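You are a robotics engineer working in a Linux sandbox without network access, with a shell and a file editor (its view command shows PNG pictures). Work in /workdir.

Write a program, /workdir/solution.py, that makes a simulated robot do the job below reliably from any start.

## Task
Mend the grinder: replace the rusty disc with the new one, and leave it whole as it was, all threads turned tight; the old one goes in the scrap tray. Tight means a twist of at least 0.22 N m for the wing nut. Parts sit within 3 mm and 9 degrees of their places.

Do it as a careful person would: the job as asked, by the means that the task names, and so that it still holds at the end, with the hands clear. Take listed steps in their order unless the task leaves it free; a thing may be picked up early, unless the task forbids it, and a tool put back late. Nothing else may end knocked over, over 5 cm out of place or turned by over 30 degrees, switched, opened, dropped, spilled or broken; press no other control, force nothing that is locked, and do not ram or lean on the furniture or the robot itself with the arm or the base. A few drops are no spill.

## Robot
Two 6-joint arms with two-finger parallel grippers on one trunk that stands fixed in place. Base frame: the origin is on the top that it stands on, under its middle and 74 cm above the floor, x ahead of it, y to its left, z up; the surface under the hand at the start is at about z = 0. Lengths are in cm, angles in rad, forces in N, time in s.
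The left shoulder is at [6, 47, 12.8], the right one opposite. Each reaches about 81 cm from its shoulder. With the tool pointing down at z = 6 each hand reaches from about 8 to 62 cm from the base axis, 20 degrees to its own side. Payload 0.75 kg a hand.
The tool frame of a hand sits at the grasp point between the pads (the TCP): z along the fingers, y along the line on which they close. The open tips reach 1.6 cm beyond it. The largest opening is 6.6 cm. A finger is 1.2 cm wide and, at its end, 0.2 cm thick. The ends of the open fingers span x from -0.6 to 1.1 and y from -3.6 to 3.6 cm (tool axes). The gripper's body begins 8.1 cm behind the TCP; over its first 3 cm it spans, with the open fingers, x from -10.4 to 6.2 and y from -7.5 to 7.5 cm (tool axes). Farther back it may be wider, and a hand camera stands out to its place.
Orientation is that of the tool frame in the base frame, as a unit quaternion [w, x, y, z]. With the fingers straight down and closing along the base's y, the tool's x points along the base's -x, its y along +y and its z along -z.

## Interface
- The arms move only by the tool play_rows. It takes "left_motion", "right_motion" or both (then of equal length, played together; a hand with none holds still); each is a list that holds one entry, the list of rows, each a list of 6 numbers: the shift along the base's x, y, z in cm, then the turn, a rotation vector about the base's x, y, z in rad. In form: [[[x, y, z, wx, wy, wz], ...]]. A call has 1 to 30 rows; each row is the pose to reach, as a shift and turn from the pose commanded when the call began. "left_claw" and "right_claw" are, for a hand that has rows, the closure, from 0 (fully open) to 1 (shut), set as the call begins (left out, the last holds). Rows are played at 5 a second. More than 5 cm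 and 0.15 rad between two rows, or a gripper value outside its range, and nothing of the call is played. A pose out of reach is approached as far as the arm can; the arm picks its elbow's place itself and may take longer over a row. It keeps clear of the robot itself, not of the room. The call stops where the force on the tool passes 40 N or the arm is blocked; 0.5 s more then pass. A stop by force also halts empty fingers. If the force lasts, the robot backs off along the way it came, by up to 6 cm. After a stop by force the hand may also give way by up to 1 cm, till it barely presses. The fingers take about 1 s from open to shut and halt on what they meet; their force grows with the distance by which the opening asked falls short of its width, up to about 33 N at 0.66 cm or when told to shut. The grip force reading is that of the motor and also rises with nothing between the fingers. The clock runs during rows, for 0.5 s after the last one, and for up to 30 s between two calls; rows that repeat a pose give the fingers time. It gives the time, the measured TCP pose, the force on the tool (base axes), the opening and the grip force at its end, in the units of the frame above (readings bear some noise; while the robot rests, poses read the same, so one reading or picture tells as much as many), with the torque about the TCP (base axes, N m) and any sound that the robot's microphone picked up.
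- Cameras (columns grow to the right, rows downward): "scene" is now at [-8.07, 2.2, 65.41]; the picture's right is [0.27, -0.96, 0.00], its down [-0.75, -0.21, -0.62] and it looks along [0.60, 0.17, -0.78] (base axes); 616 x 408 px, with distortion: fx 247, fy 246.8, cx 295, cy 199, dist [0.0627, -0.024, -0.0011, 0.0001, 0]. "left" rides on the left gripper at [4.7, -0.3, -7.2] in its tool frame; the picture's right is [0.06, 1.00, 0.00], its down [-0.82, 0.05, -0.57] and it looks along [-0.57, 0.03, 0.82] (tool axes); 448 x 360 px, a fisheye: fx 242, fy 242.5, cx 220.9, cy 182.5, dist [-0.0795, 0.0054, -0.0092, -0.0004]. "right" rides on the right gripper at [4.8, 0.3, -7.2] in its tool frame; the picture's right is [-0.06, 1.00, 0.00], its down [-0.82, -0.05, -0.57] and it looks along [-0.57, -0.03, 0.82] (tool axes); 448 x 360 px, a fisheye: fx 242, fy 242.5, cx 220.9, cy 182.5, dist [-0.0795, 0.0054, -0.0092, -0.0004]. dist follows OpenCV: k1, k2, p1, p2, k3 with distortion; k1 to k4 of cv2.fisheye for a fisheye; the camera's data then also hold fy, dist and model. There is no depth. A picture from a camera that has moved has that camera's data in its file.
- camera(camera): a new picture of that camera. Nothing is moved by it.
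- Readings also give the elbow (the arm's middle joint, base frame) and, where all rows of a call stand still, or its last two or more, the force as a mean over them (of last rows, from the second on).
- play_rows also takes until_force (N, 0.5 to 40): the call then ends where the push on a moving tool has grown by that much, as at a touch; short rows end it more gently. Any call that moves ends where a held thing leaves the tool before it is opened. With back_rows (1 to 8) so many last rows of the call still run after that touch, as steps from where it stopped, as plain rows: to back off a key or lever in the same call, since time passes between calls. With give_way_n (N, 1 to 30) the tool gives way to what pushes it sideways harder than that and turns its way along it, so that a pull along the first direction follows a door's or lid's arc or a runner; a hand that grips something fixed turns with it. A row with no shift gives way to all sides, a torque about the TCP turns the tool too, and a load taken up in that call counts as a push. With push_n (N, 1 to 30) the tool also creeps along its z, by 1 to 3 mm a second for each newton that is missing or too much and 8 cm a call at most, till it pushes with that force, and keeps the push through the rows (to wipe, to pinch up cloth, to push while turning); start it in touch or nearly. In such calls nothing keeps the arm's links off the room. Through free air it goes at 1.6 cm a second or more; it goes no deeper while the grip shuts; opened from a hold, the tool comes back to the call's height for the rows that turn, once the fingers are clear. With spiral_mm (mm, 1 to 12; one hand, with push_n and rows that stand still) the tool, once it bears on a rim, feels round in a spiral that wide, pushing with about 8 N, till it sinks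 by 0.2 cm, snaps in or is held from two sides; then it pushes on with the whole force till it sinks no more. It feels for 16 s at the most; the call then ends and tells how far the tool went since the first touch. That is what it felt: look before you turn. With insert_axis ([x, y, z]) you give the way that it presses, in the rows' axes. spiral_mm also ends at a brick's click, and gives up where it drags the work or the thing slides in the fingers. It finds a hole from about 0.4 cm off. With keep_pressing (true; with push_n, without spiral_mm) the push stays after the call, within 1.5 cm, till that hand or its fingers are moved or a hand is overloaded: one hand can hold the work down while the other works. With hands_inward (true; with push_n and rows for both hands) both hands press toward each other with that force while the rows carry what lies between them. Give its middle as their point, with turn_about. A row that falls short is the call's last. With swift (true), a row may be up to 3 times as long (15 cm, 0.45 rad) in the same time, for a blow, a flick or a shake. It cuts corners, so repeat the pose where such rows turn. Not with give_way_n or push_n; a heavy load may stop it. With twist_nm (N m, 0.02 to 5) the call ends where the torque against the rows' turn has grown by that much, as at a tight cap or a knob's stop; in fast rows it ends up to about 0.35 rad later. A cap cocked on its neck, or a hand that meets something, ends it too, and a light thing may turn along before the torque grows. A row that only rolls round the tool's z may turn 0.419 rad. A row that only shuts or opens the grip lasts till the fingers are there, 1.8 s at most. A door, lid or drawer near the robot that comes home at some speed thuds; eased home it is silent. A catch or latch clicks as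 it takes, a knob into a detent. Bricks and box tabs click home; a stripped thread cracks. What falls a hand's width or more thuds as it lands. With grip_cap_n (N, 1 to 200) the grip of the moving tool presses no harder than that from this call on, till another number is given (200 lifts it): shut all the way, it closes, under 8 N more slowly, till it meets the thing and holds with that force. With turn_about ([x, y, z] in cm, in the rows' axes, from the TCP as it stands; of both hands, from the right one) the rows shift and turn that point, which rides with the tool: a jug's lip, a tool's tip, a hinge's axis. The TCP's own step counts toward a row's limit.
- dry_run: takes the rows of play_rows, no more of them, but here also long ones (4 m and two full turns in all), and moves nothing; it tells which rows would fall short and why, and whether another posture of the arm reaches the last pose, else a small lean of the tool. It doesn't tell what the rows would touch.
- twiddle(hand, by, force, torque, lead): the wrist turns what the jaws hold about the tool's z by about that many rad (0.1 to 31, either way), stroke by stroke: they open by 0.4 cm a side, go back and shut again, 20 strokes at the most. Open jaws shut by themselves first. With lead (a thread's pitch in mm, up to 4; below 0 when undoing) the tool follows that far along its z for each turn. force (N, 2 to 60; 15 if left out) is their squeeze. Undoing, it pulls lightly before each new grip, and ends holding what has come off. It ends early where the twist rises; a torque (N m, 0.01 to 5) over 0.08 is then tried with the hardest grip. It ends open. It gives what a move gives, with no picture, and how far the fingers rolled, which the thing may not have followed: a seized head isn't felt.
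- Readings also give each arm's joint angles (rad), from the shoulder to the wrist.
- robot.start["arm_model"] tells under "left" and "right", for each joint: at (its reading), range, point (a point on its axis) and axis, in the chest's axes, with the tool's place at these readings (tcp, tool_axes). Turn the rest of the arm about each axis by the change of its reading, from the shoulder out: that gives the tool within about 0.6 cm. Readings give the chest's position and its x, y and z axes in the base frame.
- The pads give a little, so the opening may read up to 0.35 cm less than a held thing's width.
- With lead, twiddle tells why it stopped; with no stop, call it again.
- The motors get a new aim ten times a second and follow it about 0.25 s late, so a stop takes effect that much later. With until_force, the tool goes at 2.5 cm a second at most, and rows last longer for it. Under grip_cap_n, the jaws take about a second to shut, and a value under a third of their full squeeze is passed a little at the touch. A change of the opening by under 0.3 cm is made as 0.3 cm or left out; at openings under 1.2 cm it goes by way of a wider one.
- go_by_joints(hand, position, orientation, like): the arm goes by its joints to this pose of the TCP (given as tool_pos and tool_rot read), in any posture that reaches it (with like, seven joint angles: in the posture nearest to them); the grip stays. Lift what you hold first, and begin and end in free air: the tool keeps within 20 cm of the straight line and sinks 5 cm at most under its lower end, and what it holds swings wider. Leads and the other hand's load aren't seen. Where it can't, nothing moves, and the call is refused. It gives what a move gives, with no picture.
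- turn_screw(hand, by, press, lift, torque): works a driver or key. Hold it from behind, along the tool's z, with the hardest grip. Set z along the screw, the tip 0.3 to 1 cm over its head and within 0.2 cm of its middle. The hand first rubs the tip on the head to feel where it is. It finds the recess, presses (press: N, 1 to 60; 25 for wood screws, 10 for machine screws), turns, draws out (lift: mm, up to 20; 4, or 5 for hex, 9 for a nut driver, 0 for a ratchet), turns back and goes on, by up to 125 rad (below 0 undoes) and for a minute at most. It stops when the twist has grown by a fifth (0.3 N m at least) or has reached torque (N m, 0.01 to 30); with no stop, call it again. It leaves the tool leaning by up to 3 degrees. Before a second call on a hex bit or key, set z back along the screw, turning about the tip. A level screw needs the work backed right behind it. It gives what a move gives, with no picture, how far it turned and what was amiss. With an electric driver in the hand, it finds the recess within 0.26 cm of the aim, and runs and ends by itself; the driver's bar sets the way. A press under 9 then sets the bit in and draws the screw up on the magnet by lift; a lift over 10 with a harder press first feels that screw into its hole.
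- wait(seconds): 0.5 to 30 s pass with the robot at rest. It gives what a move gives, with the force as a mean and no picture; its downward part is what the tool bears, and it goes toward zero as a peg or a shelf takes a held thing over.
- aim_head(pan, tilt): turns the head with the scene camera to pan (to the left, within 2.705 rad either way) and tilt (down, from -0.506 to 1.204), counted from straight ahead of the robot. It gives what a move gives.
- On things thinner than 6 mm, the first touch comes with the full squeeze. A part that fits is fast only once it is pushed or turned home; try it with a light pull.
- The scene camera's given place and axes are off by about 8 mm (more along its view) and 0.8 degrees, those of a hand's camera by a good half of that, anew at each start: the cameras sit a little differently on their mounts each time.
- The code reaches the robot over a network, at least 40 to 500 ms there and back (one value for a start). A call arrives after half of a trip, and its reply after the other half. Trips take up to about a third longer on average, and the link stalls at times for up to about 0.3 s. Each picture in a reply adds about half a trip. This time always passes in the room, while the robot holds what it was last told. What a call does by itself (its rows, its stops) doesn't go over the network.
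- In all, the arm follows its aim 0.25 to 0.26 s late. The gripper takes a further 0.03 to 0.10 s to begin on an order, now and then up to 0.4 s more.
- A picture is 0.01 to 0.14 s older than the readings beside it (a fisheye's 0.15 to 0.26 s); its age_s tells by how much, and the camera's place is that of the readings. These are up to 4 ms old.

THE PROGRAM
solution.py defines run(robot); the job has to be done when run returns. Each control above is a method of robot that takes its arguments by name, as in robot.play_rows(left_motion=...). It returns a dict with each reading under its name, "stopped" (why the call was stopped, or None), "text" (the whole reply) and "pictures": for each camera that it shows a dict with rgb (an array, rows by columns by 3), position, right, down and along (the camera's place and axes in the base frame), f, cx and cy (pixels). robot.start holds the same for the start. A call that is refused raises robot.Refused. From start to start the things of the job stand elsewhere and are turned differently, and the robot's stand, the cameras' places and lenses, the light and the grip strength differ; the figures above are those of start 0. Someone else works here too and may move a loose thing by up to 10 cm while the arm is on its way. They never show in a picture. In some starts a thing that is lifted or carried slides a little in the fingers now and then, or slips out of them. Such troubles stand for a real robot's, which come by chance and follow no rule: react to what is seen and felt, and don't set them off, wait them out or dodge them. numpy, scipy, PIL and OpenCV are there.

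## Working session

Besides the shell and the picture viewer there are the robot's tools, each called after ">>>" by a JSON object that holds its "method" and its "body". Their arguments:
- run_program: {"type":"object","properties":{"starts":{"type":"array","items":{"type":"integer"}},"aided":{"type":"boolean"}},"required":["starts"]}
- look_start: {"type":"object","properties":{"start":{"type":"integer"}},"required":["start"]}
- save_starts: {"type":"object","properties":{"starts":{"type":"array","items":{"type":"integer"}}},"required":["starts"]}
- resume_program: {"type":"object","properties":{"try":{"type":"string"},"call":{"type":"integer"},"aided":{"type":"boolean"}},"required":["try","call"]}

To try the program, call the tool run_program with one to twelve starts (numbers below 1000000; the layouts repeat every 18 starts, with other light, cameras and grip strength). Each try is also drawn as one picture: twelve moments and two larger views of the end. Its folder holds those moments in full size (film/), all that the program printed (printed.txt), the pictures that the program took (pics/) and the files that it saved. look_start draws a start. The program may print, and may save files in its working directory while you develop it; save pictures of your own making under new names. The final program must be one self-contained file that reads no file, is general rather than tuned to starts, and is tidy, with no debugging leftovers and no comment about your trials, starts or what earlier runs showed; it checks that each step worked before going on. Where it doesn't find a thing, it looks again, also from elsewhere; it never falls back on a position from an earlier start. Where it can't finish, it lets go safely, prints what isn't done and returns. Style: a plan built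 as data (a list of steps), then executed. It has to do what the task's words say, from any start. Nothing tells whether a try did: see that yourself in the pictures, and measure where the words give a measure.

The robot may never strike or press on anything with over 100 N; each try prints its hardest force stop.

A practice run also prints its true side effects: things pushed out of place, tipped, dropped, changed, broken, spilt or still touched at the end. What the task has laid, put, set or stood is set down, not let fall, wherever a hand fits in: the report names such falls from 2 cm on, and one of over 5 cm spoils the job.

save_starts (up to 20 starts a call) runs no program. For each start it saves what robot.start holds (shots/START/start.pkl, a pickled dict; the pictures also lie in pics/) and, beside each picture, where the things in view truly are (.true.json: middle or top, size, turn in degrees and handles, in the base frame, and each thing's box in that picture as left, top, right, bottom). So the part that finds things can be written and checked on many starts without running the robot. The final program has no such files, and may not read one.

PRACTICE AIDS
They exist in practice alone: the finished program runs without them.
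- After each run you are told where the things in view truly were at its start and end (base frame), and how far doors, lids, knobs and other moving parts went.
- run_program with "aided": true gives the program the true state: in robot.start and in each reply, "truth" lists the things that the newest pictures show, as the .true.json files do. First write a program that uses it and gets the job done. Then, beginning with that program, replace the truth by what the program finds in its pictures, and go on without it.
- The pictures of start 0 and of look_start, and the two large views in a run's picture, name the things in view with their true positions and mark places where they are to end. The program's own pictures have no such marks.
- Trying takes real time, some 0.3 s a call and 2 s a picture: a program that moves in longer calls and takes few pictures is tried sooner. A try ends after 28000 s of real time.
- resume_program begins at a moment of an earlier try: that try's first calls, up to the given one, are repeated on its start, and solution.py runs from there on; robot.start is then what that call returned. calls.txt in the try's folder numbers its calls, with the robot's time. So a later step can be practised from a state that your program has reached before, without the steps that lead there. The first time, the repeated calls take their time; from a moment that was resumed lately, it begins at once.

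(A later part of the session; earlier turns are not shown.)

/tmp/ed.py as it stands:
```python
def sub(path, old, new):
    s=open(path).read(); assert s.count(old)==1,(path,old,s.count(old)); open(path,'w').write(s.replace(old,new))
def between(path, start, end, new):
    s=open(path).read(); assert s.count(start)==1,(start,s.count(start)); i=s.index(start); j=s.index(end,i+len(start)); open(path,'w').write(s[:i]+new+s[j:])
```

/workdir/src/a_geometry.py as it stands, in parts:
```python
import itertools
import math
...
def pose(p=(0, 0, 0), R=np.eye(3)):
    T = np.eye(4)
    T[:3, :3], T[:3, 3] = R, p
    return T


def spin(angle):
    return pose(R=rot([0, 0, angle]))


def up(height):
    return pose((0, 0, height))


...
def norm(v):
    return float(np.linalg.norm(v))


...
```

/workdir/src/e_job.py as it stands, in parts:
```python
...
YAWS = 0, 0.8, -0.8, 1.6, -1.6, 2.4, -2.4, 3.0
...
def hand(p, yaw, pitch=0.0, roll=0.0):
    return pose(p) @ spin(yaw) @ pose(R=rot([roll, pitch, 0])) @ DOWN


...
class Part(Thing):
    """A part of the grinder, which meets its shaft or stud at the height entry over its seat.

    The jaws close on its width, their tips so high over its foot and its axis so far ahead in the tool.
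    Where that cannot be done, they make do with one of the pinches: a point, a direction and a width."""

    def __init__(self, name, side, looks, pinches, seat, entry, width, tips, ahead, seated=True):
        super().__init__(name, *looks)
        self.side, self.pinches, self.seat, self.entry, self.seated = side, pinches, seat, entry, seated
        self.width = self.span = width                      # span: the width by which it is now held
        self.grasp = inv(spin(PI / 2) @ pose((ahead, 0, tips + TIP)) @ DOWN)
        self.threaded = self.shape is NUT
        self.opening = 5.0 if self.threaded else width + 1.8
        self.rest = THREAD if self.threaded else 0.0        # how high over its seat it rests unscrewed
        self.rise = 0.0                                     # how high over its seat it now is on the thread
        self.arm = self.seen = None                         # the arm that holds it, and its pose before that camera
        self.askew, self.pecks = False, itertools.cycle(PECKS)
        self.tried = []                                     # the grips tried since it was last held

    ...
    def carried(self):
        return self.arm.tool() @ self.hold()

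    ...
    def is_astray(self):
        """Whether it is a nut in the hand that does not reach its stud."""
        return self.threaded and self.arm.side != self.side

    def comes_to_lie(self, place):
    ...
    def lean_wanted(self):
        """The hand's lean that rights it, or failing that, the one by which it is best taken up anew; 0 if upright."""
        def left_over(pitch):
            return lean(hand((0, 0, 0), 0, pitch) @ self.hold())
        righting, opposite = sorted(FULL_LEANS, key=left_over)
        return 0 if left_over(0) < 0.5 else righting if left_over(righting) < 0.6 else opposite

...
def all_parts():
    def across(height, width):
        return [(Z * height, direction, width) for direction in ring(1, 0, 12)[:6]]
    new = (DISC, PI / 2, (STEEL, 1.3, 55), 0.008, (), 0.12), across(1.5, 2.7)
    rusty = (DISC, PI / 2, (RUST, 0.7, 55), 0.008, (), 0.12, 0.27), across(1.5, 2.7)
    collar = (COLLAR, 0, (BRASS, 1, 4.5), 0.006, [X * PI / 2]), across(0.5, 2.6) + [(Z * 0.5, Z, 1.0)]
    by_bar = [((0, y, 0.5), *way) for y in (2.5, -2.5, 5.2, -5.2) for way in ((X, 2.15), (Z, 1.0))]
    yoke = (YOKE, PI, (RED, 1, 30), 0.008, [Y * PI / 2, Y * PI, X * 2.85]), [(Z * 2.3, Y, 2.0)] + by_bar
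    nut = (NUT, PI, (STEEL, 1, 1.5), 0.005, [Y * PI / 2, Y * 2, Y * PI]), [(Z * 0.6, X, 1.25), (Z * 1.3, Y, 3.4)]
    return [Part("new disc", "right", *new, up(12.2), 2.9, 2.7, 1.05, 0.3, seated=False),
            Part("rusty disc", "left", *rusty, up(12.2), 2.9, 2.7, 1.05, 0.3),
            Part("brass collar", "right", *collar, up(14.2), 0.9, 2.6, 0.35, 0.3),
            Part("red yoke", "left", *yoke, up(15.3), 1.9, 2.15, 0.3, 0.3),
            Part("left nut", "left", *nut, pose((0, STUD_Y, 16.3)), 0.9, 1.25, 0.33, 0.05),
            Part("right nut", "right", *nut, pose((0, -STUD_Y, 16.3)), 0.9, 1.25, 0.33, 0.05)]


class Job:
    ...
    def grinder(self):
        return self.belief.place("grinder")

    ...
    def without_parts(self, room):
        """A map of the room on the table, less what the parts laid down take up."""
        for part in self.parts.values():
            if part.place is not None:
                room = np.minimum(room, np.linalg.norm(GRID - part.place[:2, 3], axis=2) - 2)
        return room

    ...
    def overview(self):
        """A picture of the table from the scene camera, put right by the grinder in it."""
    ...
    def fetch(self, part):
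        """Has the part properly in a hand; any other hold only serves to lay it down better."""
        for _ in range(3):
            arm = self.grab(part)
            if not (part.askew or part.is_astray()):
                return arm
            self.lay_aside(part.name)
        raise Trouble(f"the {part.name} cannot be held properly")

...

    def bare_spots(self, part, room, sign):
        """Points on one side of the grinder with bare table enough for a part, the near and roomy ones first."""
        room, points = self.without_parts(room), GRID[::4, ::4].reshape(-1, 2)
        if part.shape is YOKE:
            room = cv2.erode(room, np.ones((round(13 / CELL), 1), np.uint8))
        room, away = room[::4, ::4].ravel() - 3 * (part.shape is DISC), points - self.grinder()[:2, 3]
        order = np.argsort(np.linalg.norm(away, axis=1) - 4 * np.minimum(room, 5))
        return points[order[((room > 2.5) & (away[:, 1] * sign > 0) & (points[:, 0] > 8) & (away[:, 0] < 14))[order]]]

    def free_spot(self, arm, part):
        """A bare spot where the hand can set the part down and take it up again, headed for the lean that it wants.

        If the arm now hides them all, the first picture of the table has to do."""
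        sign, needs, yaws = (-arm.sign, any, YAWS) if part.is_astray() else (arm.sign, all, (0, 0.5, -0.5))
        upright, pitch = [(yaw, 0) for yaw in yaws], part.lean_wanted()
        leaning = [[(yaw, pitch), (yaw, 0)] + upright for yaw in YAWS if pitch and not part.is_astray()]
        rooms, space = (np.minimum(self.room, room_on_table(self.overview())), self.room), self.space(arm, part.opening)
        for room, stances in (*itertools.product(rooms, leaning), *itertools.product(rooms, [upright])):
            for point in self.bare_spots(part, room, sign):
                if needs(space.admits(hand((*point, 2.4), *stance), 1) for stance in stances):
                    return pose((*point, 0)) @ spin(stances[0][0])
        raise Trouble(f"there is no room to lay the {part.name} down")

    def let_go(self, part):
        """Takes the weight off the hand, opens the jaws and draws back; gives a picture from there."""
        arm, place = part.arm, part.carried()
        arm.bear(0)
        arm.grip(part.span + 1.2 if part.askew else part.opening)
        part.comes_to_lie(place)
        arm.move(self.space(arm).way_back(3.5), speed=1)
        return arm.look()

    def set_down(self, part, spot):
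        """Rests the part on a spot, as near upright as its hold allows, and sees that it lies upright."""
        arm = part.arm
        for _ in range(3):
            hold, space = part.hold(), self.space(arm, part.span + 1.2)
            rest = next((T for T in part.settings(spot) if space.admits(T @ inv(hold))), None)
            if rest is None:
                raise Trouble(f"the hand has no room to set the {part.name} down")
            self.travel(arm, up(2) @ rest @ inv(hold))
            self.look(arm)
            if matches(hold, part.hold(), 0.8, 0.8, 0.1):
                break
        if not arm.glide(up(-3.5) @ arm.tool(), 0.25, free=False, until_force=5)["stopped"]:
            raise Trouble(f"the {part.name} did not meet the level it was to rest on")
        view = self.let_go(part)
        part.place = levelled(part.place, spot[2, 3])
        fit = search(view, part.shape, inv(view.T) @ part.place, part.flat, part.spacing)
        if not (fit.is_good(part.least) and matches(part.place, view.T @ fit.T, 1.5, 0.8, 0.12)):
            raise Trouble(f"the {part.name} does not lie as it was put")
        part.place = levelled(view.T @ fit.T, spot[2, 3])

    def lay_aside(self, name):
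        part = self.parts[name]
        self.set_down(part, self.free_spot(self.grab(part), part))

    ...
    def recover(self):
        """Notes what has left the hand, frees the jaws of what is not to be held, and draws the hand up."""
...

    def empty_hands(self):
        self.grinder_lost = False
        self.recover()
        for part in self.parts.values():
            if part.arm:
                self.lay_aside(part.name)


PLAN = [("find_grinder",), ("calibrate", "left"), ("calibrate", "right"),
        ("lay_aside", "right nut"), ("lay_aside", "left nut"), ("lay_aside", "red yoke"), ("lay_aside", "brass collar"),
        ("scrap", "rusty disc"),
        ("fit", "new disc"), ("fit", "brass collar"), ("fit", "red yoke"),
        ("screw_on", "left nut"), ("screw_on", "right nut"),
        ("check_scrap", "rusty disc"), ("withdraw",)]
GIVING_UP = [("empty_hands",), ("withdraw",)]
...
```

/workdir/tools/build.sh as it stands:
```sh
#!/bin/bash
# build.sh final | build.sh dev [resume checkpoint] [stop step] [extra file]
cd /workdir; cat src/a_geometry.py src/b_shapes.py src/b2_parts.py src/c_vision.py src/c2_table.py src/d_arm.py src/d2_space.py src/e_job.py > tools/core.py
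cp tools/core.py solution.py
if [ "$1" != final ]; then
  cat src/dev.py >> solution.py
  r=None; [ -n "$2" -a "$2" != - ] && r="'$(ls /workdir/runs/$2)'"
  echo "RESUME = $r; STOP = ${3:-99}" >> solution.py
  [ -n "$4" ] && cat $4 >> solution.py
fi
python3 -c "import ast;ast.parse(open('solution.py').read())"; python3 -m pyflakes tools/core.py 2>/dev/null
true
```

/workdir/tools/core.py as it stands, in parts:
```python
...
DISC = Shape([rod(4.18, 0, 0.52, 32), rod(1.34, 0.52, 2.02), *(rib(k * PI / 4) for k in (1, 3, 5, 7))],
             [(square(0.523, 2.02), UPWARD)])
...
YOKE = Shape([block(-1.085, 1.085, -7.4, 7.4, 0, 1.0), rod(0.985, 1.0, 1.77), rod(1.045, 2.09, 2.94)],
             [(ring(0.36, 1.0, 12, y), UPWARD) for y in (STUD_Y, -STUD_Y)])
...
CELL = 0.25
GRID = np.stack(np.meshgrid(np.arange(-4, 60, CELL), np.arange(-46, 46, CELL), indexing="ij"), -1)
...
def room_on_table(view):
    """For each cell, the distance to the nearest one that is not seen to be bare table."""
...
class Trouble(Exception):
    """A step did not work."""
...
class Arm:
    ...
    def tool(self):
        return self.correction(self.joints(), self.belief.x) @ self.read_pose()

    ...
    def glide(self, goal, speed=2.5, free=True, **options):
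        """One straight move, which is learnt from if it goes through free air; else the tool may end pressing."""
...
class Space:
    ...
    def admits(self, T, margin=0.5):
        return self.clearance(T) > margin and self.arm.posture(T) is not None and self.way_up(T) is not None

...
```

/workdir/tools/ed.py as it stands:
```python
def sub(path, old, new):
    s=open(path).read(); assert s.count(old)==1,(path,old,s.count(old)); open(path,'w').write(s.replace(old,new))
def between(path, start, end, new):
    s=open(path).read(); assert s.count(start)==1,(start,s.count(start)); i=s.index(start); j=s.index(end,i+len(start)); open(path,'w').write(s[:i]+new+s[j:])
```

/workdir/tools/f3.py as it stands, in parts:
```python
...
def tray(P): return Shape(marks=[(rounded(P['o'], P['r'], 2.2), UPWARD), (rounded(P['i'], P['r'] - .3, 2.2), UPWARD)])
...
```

View /workdir/runs/049_start82/film.png

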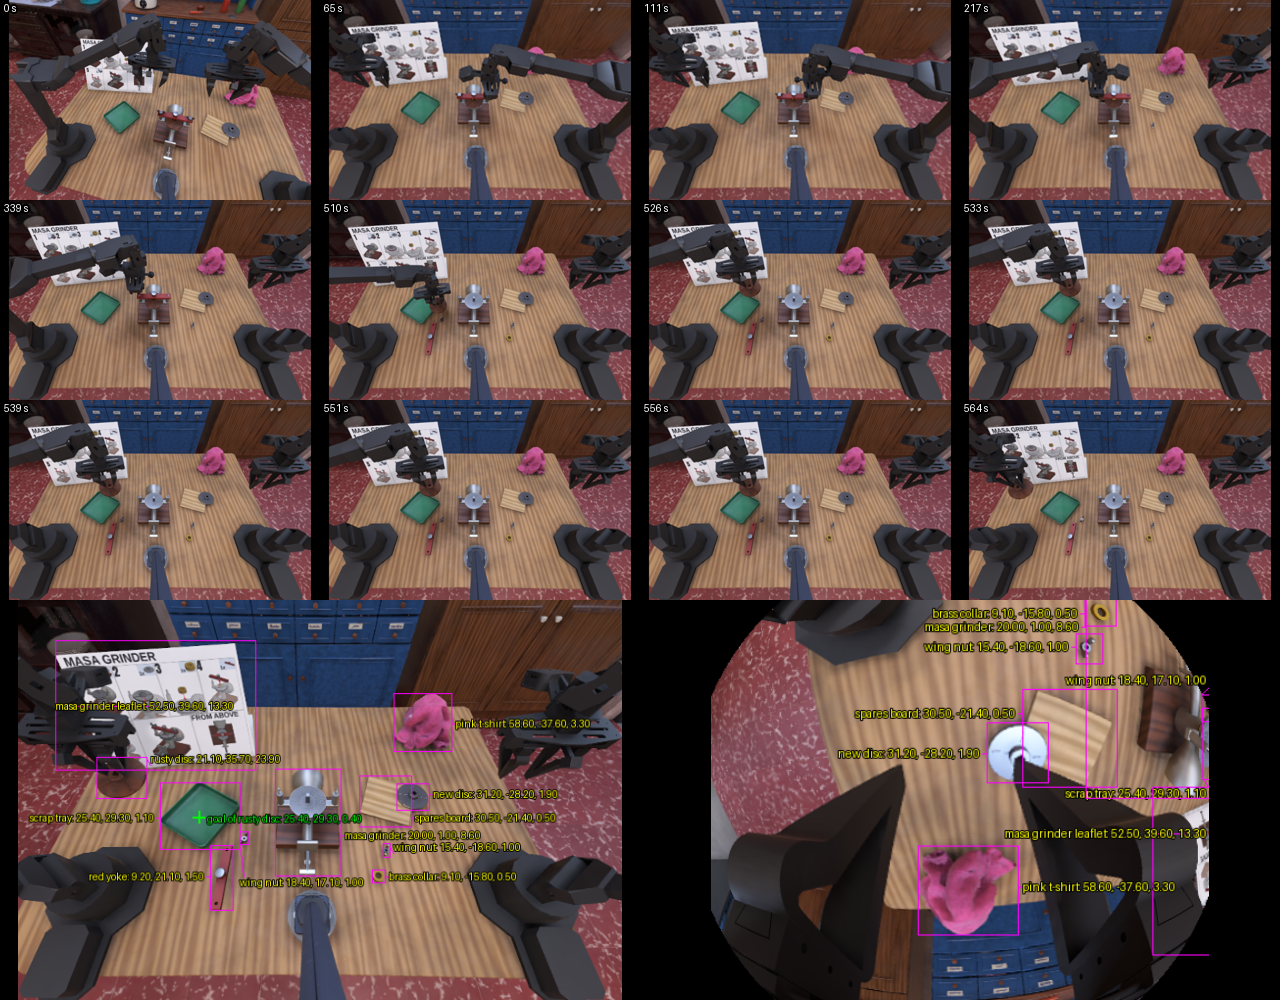

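```bash
cd /workdir && cat > tools/sheet.py <<'E'
import sys,glob
from PIL import Image, ImageDraw
run,lo,hi=sys.argv[1],int(sys.argv[2]),int(sys.argv[3]); cams=sys.argv[4] if len(sys.argv)>4 else ''
fs=[f for f in sorted(glob.glob(f'/workdir/runs/{run}/pics/*{cams}.png')) if lo<=int(f.split('/')[-1].split('_')[0])<=hi][:20]
W=5 if len(fs)>12 else 4
im=Image.new('RGB',(W*300,-(-len(fs)//W)*241))
for k,f in enumerate(fs):
    a=Image.open(f).convert('RGB').resize((300,241)); ImageDraw.Draw(a).text((4,4),f.split('/')[-1][:-4],fill=(255,255,0)); im.paste(a,(k%W*300,k//W*241))
im.save('/workdir/view/sheet.png')
E
ls runs/049_start82/pics/*.png | sed 's/.*\///; s/.png//' | tr '\n' ' ' | cut -c200-900; python3 tools/sheet.py 049_start82 255 312
```

```text
ft 220_left 222_left 227_scene 231_left 236_left 243_right 245_right 249_scene 253_right 258_right 265_left 267_left 271_scene 278_left 280_left 283_left 286_left 297_scene 300_scene 303_scene 306_scene 309_scene 312_scene 314_scene 316_scene 318_scene 320_scene 322_scene 324_scene 326_scene 328_scene 331_scene 334_scene 337_scene 340_scene 343_scene 346_scene 349_scene 352_scene 355_scene 358_scene 361_scene 364_scene 367_scene 
```

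View /workdir/view/sheet.png

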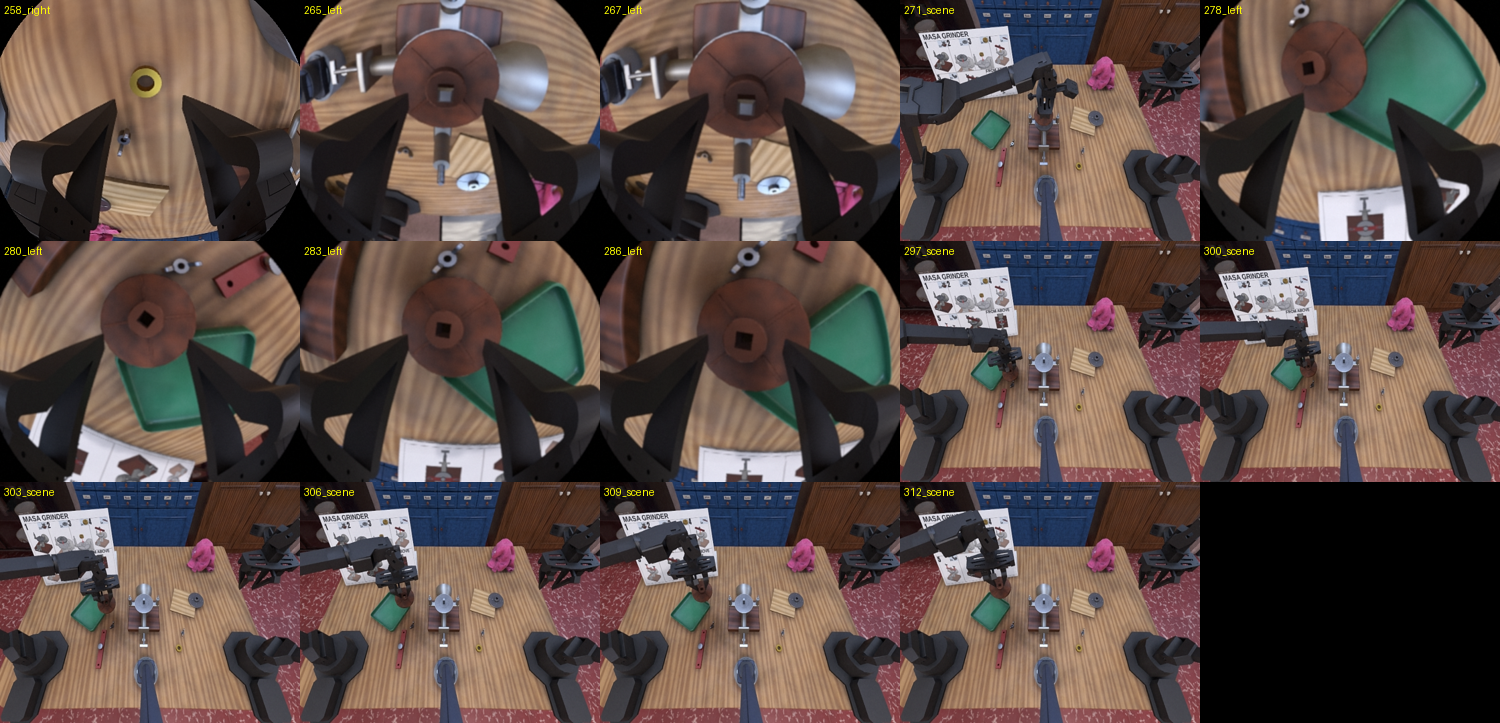

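```bash
cd /workdir && ls runs/049_start78/pics/*.png | sed 's/.*\///; s/.png//' | tr '\n' ' ' | cut -c480-1200; python3 tools/sheet.py 049_start78 385 520 left
```

```text
ght 366_right 370_right 376_left 379_left 381_left 387_left 389_left 396_left 400_left 404_left 407_left 409_left 416_left 418_left 421_left 436_left 441_left 443_scene 446_left 448_left 451_left 455_left 460_scene 464_left 469_left 473_left 476_left 480_left 482_left 493_scene 498_left 503_left 509_left 512_left 515_left 517_left 528_scene 533_left 538_left 542_left 545_left 548_left 555_left 557_left 560_left 569_left 571_left 575_left 644_left 648_right 654_right 656_right 663_right 666_right 671_right 743_right 745_scene 
```

View /workdir/view/sheet.png

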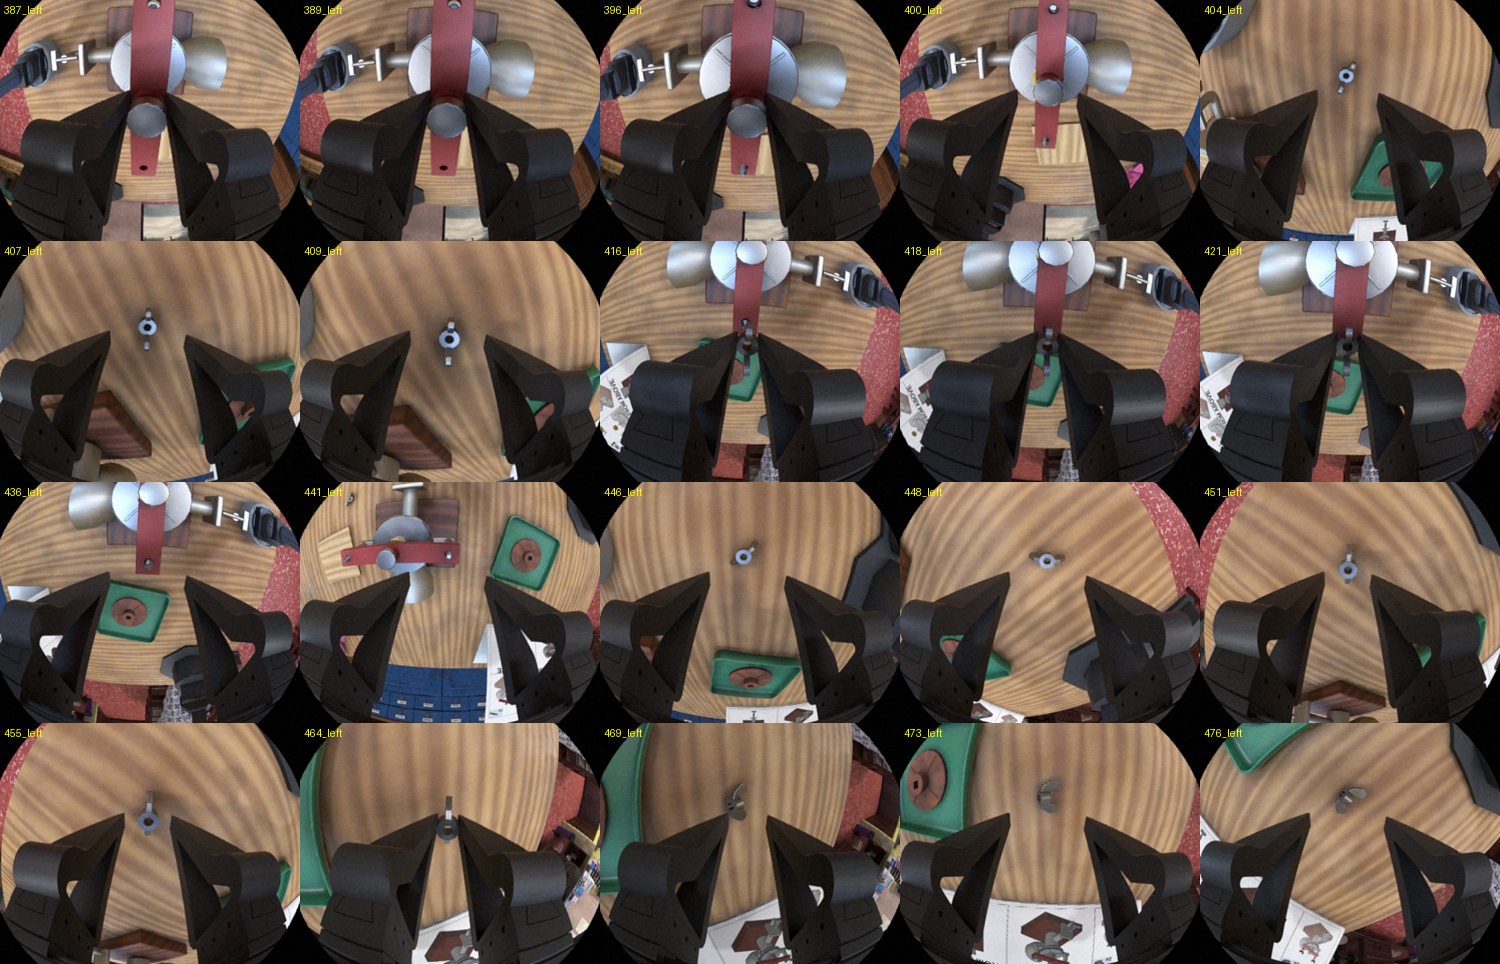

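```bash
cd /workdir && python3 - <<'E'
import sys; sys.path.insert(0,'tools')
from ed import *
J='src/e_job.py'
sub(J,'''    Where that cannot be done, they make do with one of the pinches: a point, a direction and a width."""

    def __init__(self, name, side, looks, pinches, seat, entry, width, tips, ahead, seated=True):
        super().__init__(name, *looks)
        self.side, self.pinches, self.seat, self.entry, self.seated = side, pinches, seat, entry, seated
''','''    Where that cannot be done, they make do with one of the pinches: a point, a direction and a width."""

    def __init__(self, name, side, looks, pinches, seat, entry, width, tips, ahead, spare=False, worn=False):
        super().__init__(name, *looks)
        self.side, self.pinches, self.seat, self.entry = side, pinches, seat, entry
        self.seated, self.worn = not spare, worn
''')
sub(J,'''        """Whether it is a nut in the hand that does not reach its stud."""
        return self.threaded and self.arm.side != self.side
''','''        """Whether it is in the hand that does not reach its stud or its tray."""
        return (self.threaded or self.worn) and self.arm.side != self.side

    def is_held_well(self):
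        """Whether it can go to its place as it is held; for scrap, any hold will do."""
        return not self.is_astray() and (self.worn or not self.askew)
''')
sub(J,"2.7, 1.05, 0.3, seated=False),","2.7, 1.05, 0.3, spare=True),")
sub(J,"*rusty, up(12.2), 2.9, 2.7, 1.05, 0.3),","*rusty, up(12.2), 2.9, 2.7, 1.05, 0.3, worn=True),")
sub(J,"if not (part.askew or part.is_astray()):","if part.is_held_well():")
between(J,'    def bare_spots(','    def let_go(','''    def bare_spots(self, part, room, sign):
        """Points with bare table enough for a part, the near and roomy ones first.

        They lie well clear of things on the side of the grinder that the sign gives; if that is 0, wherever it fits."""
        room, points = self.without_parts(room), GRID[::4, ::4].reshape(-1, 2)
        if part.shape is YOKE:
            room = cv2.erode(room, np.ones((round(13 / CELL), 1), np.uint8))
        room, away = room[::4, ::4].ravel() - 3 * (part.shape is DISC), points - self.grinder()[:2, 3]
        apt = (room > 2.5) & (away[:, 1] * sign > 0) & (points[:, 0] > 8) & (away[:, 0] < 14) if sign else room > 1.2
        order = np.argsort(np.linalg.norm(away, axis=1) - 4 * np.minimum(room, 5))
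        return points[order[apt[order]]]

    def free_spot(self, arm, part):
        """A bare spot where the hand can set the part down and take it up again, headed for the lean that it wants.

        If the arm now hides them all, the first picture of the table has to do, and at last a tighter spot."""
        sign, needs, yaws = (-arm.sign, any, YAWS) if part.is_astray() else (arm.sign, all, (0, 0.5, -0.5))
        upright, pitch = [(yaw, 0) for yaw in yaws], part.lean_wanted()
        leaning = [[(yaw, pitch), (yaw, 0)] + upright for yaw in YAWS if pitch and not part.is_astray()]
        rooms, space = (np.minimum(self.room, room_on_table(self.overview())), self.room), self.space(arm, part.opening)
        wishes = [(room, stances, sign) for choice in (leaning, [upright]) for room in rooms for stances in choice]
        for room, stances, side in wishes + [(self.room, [(yaw, 0)], 0) for yaw in YAWS]:
            for point in self.bare_spots(part, room, side):
                if needs(space.admits(hand((*point, 2.4), *stance), 1) for stance in stances):
                    return pose((*point, 0)) @ spin(stances[0][0])
        raise Trouble(f"there is no room to lay the {part.name} down")

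''')
sub(J,'''    def let_go(self, part):''','''    def lower(self, part, depth):
        """Lowers a part gently, so far at most; tells whether it came to bear on something."""
        return part.arm.glide(up(-depth) @ part.arm.tool(), 0.25, free=False, until_force=5)["stopped"]

    def let_go(self, part):''')
sub(J,'''        if not arm.glide(up(-3.5) @ arm.tool(), 0.25, free=False, until_force=5)["stopped"]:
''','''        if not self.lower(part, 3.5):
''')
between(J,'    def empty_hands(','PLAN = ','''    def empty_hands(self):
        """Lays down what is still held: on a free spot or, failing that, on whatever is below it."""
        self.grinder_lost = False
        self.recover()
        for part in self.parts.values():
            with contextlib.suppress(Trouble):
                if part.arm:
                    self.lay_aside(part.name)
            if part.arm:
                self.lower(part, part.carried()[2, 3] + 1)
                self.let_go(part)


''')
sub('src/a_geometry.py','import itertools','import contextlib\nimport itertools')
E
tools/build.sh dev; python3 tools/lint.py | grep -v "^shadow"
```

```text
unused top ['run', 'os']
unused def run
unused def run
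unused def persistent_id
unused def persistent_load
long 1790 150
long 1803 249
long 1809 196
long 1811 169
long 1812 204
long 1822 370
long 1826 123
long 1830 284
long 1831 243
long 1862 125
long 1869 308
long 1873 121
long 1875 128
long 1877 192
long 1880 195
long 1887 170
long 1907 249
1910 lines
```

>>> {"method": "run_program", "body": {"starts": [78,82], "aided": true}}

```text
start 78: the program ran to its end; ended at 1082 s after 537 calls; force stops 0; side effects: none; picture: runs/050_start78/film.png
truly, at the start (base frame, cm): new disc middle [21.1, -28.4, 1.8], turned 31.0 degrees; brass collar middle [22.8, 1.0, 14.7], turned -90.0 degrees; red yoke middle [22.8, 1.0, 16.8], turned -90.0 degrees; wing nut middle [22.8, 7.2, 17.3], turned -90.0 degrees; wing nut middle [22.8, -5.2, 17.3], turned -90.0 degrees; rusty disc middle [22.8, 1.0, 13.2], turned -90.0 degrees; mill scrap top [25.9, 25.3, 0.4], turned -101.0 degrees; masa grinder middle [20.0, 1.0, 8.6], turned -90.0 degrees; spares board middle [27.0, -20.9, 0.5], turned -81.0 degrees; scrap tray middle [25.9, 25.3, 1.1], turned -101.0 degrees
truly, at the end (base frame, cm): new disc middle [22.8, 1.0, 13.2], turned 90.0 degrees; brass collar middle [22.8, 1.0, 14.7], turned -87.0 degrees; red yoke middle [22.7, 1.0, 16.8], turned -90.0 degrees; wing nut middle [22.8, 7.2, 17.3], turned 62.0 degrees; wing nut middle [22.8, -5.2, 17.3], turned -162.0 degrees; rusty disc middle [25.8, 25.5, 1.4], turned -1.0 degrees; mill scrap top [25.9, 25.3, 0.4], turned -101.0 degrees; scrap tray middle [25.9, 25.3, 1.1], turned -101.0 degrees; spares board middle [27.0, -20.9, 0.5], turned -81.0 degrees; masa grinder leaflet middle [57.1, 39.6, 13.3], turned -92.0 degrees; masa grinder middle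 [20.0, 1.0, 8.6], turned -90.0 degrees; pink t-shirt middle [58.6, -37.6, 3.3], its own corners (two of the hem, then the upper outer ends) [[49.3, -39.8, 0.6], [57.9, -41.7, 0.2], [66.4, -44.7, 0.2], [54.7, -28.3, 0.1]], the middle of its top edge [67.5, -34.1, 1.5], 22% lying open
The left nut is tight at 0.33 N m.
The right nut is tight at 0.42 N m.
done 1081.9

start 82: the program ran to its end; ended at 1114 s after 563 calls; force stops 0; side effects: none; picture: runs/050_start82/film.png
truly, at the start (base frame, cm): new disc middle [31.2, -28.2, 1.9], turned 124.0 degrees; brass collar middle [22.8, 1.0, 14.7], turned -90.0 degrees; red yoke middle [22.8, 1.0, 16.8], turned -90.0 degrees; wing nut middle [22.8, 7.2, 17.3], turned -90.0 degrees; wing nut middle [22.8, -5.2, 17.3], turned -90.0 degrees; rusty disc middle [22.8, 1.0, 13.2], turned -90.0 degrees; mill scrap top [25.3, 29.1, 0.4], turned -120.0 degrees; masa grinder middle [20.0, 1.0, 8.6], turned -90.0 degrees; spares board middle [30.5, -21.4, 0.5], turned -107.0 degrees; scrap tray middle [25.3, 29.1, 1.1], turned -120.0 degrees; masa grinder leaflet middle [52.5, 39.6, 13.3], turned -80.0 degrees
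truly, at the end (base frame, cm): new disc middle [22.8, 1.0, 13.2], turned -179.0 degrees; brass collar middle [22.8, 0.9, 14.7], turned 21.0 degrees; red yoke middle [22.8, 0.9, 16.8], turned -90.0 degrees; wing nut middle [22.8, 7.2, 17.3], turned 41.0 degrees; wing nut middle [22.8, -5.2, 17.3], turned -142.0 degrees; rusty disc middle [25.4, 29.2, 1.4], turned 0.0 degrees; mill scrap top [25.3, 29.1, 0.4], turned -120.0 degrees; scrap tray middle [25.3, 29.1, 1.1], turned -120.0 degrees; spares board middle [30.5, -21.4, 0.5], turned -107.0 degrees; masa grinder leaflet middle [52.5, 39.6, 13.3], turned -80.0 degrees; masa grinder middle [20.0, 1.0, 8.6], turned -90.0 degrees; pink t-shirt middle [58.6, -37.6, 3.3], its own corners (two of the hem, then the upper outer ends) [[49.3, -39.8, 0.6], [57.9, -41.7, 0.2], [66.4, -44.7, 0.2], [54.7, -28.3, 0.1]], the middle of its top edge [67.5, -34.1, 1.5], 22% lying open
lay_aside brass collar: the right arm was stopped: stopped in row 7 (right hand): the held thing left the tool; the commanded pose is now the measured one
screw_on left nut: the left nut did not take the thread
The left nut is tight at 0.36 N m.
The right nut is tight at 0.33 N m.
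done 1114.1
```

```bash
cd /workdir && ls && wc -l src/* && cat tools/build.sh && ls keep && ls runs | tail -20
```

```text
keep
pics
runs
shots
solution.py
src
src_v1
start0
tools
view
   119 src/a_geometry.py
    42 src/b2_parts.py
   120 src/b_shapes.py
    68 src/c2_table.py
   181 src/c_vision.py
    83 src/d2_space.py
   354 src/d_arm.py
   128 src/dev.py
   813 src/e_job.py
    24 src/x1.py
    47 src/x2.py
    12 src/x3.py
    84 src/x4.py
     8 src/x5.py
    13 src/x6.py
    13 src/x_base.py
    24 src/x_drop.py
    19 src/x_hand.py
  2152 total
#!/bin/bash
# build.sh final | build.sh dev [resume checkpoint] [stop step] [extra file]
cd /workdir; cat src/a_geometry.py src/b_shapes.py src/b2_parts.py src/c_vision.py src/c2_table.py src/d_arm.py src/d2_space.py src/e_job.py > tools/core.py
cp tools/core.py solution.py
if [ "$1" != final ]; then
  cat src/dev.py >> solution.py
  r=None; [ -n "$2" -a "$2" != - ] && r="'$(ls /workdir/runs/$2)'"
  echo "RESUME = $r; STOP = ${3:-99}" >> solution.py
  [ -n "$4" ] && cat $4 >> solution.py
fi
python3 -c "import ast;ast.parse(open('solution.py').read())"; python3 -m pyflakes tools/core.py 2>/dev/null
true
src_v2
src_v4
src_v5
src_v6a
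src_v6b
v2_final.py
v4_final.py
v5_final.py
v6a.py
v6b.py
047_start68
047_start69
047_start70
047_start71
047_start72
048_start35
049_start73
049_start74
049_start75
049_start76
049_start77
049_start78
049_start79
049_start80
049_start81
049_start82
049_start83
049_start84
050_start78
050_start82
```

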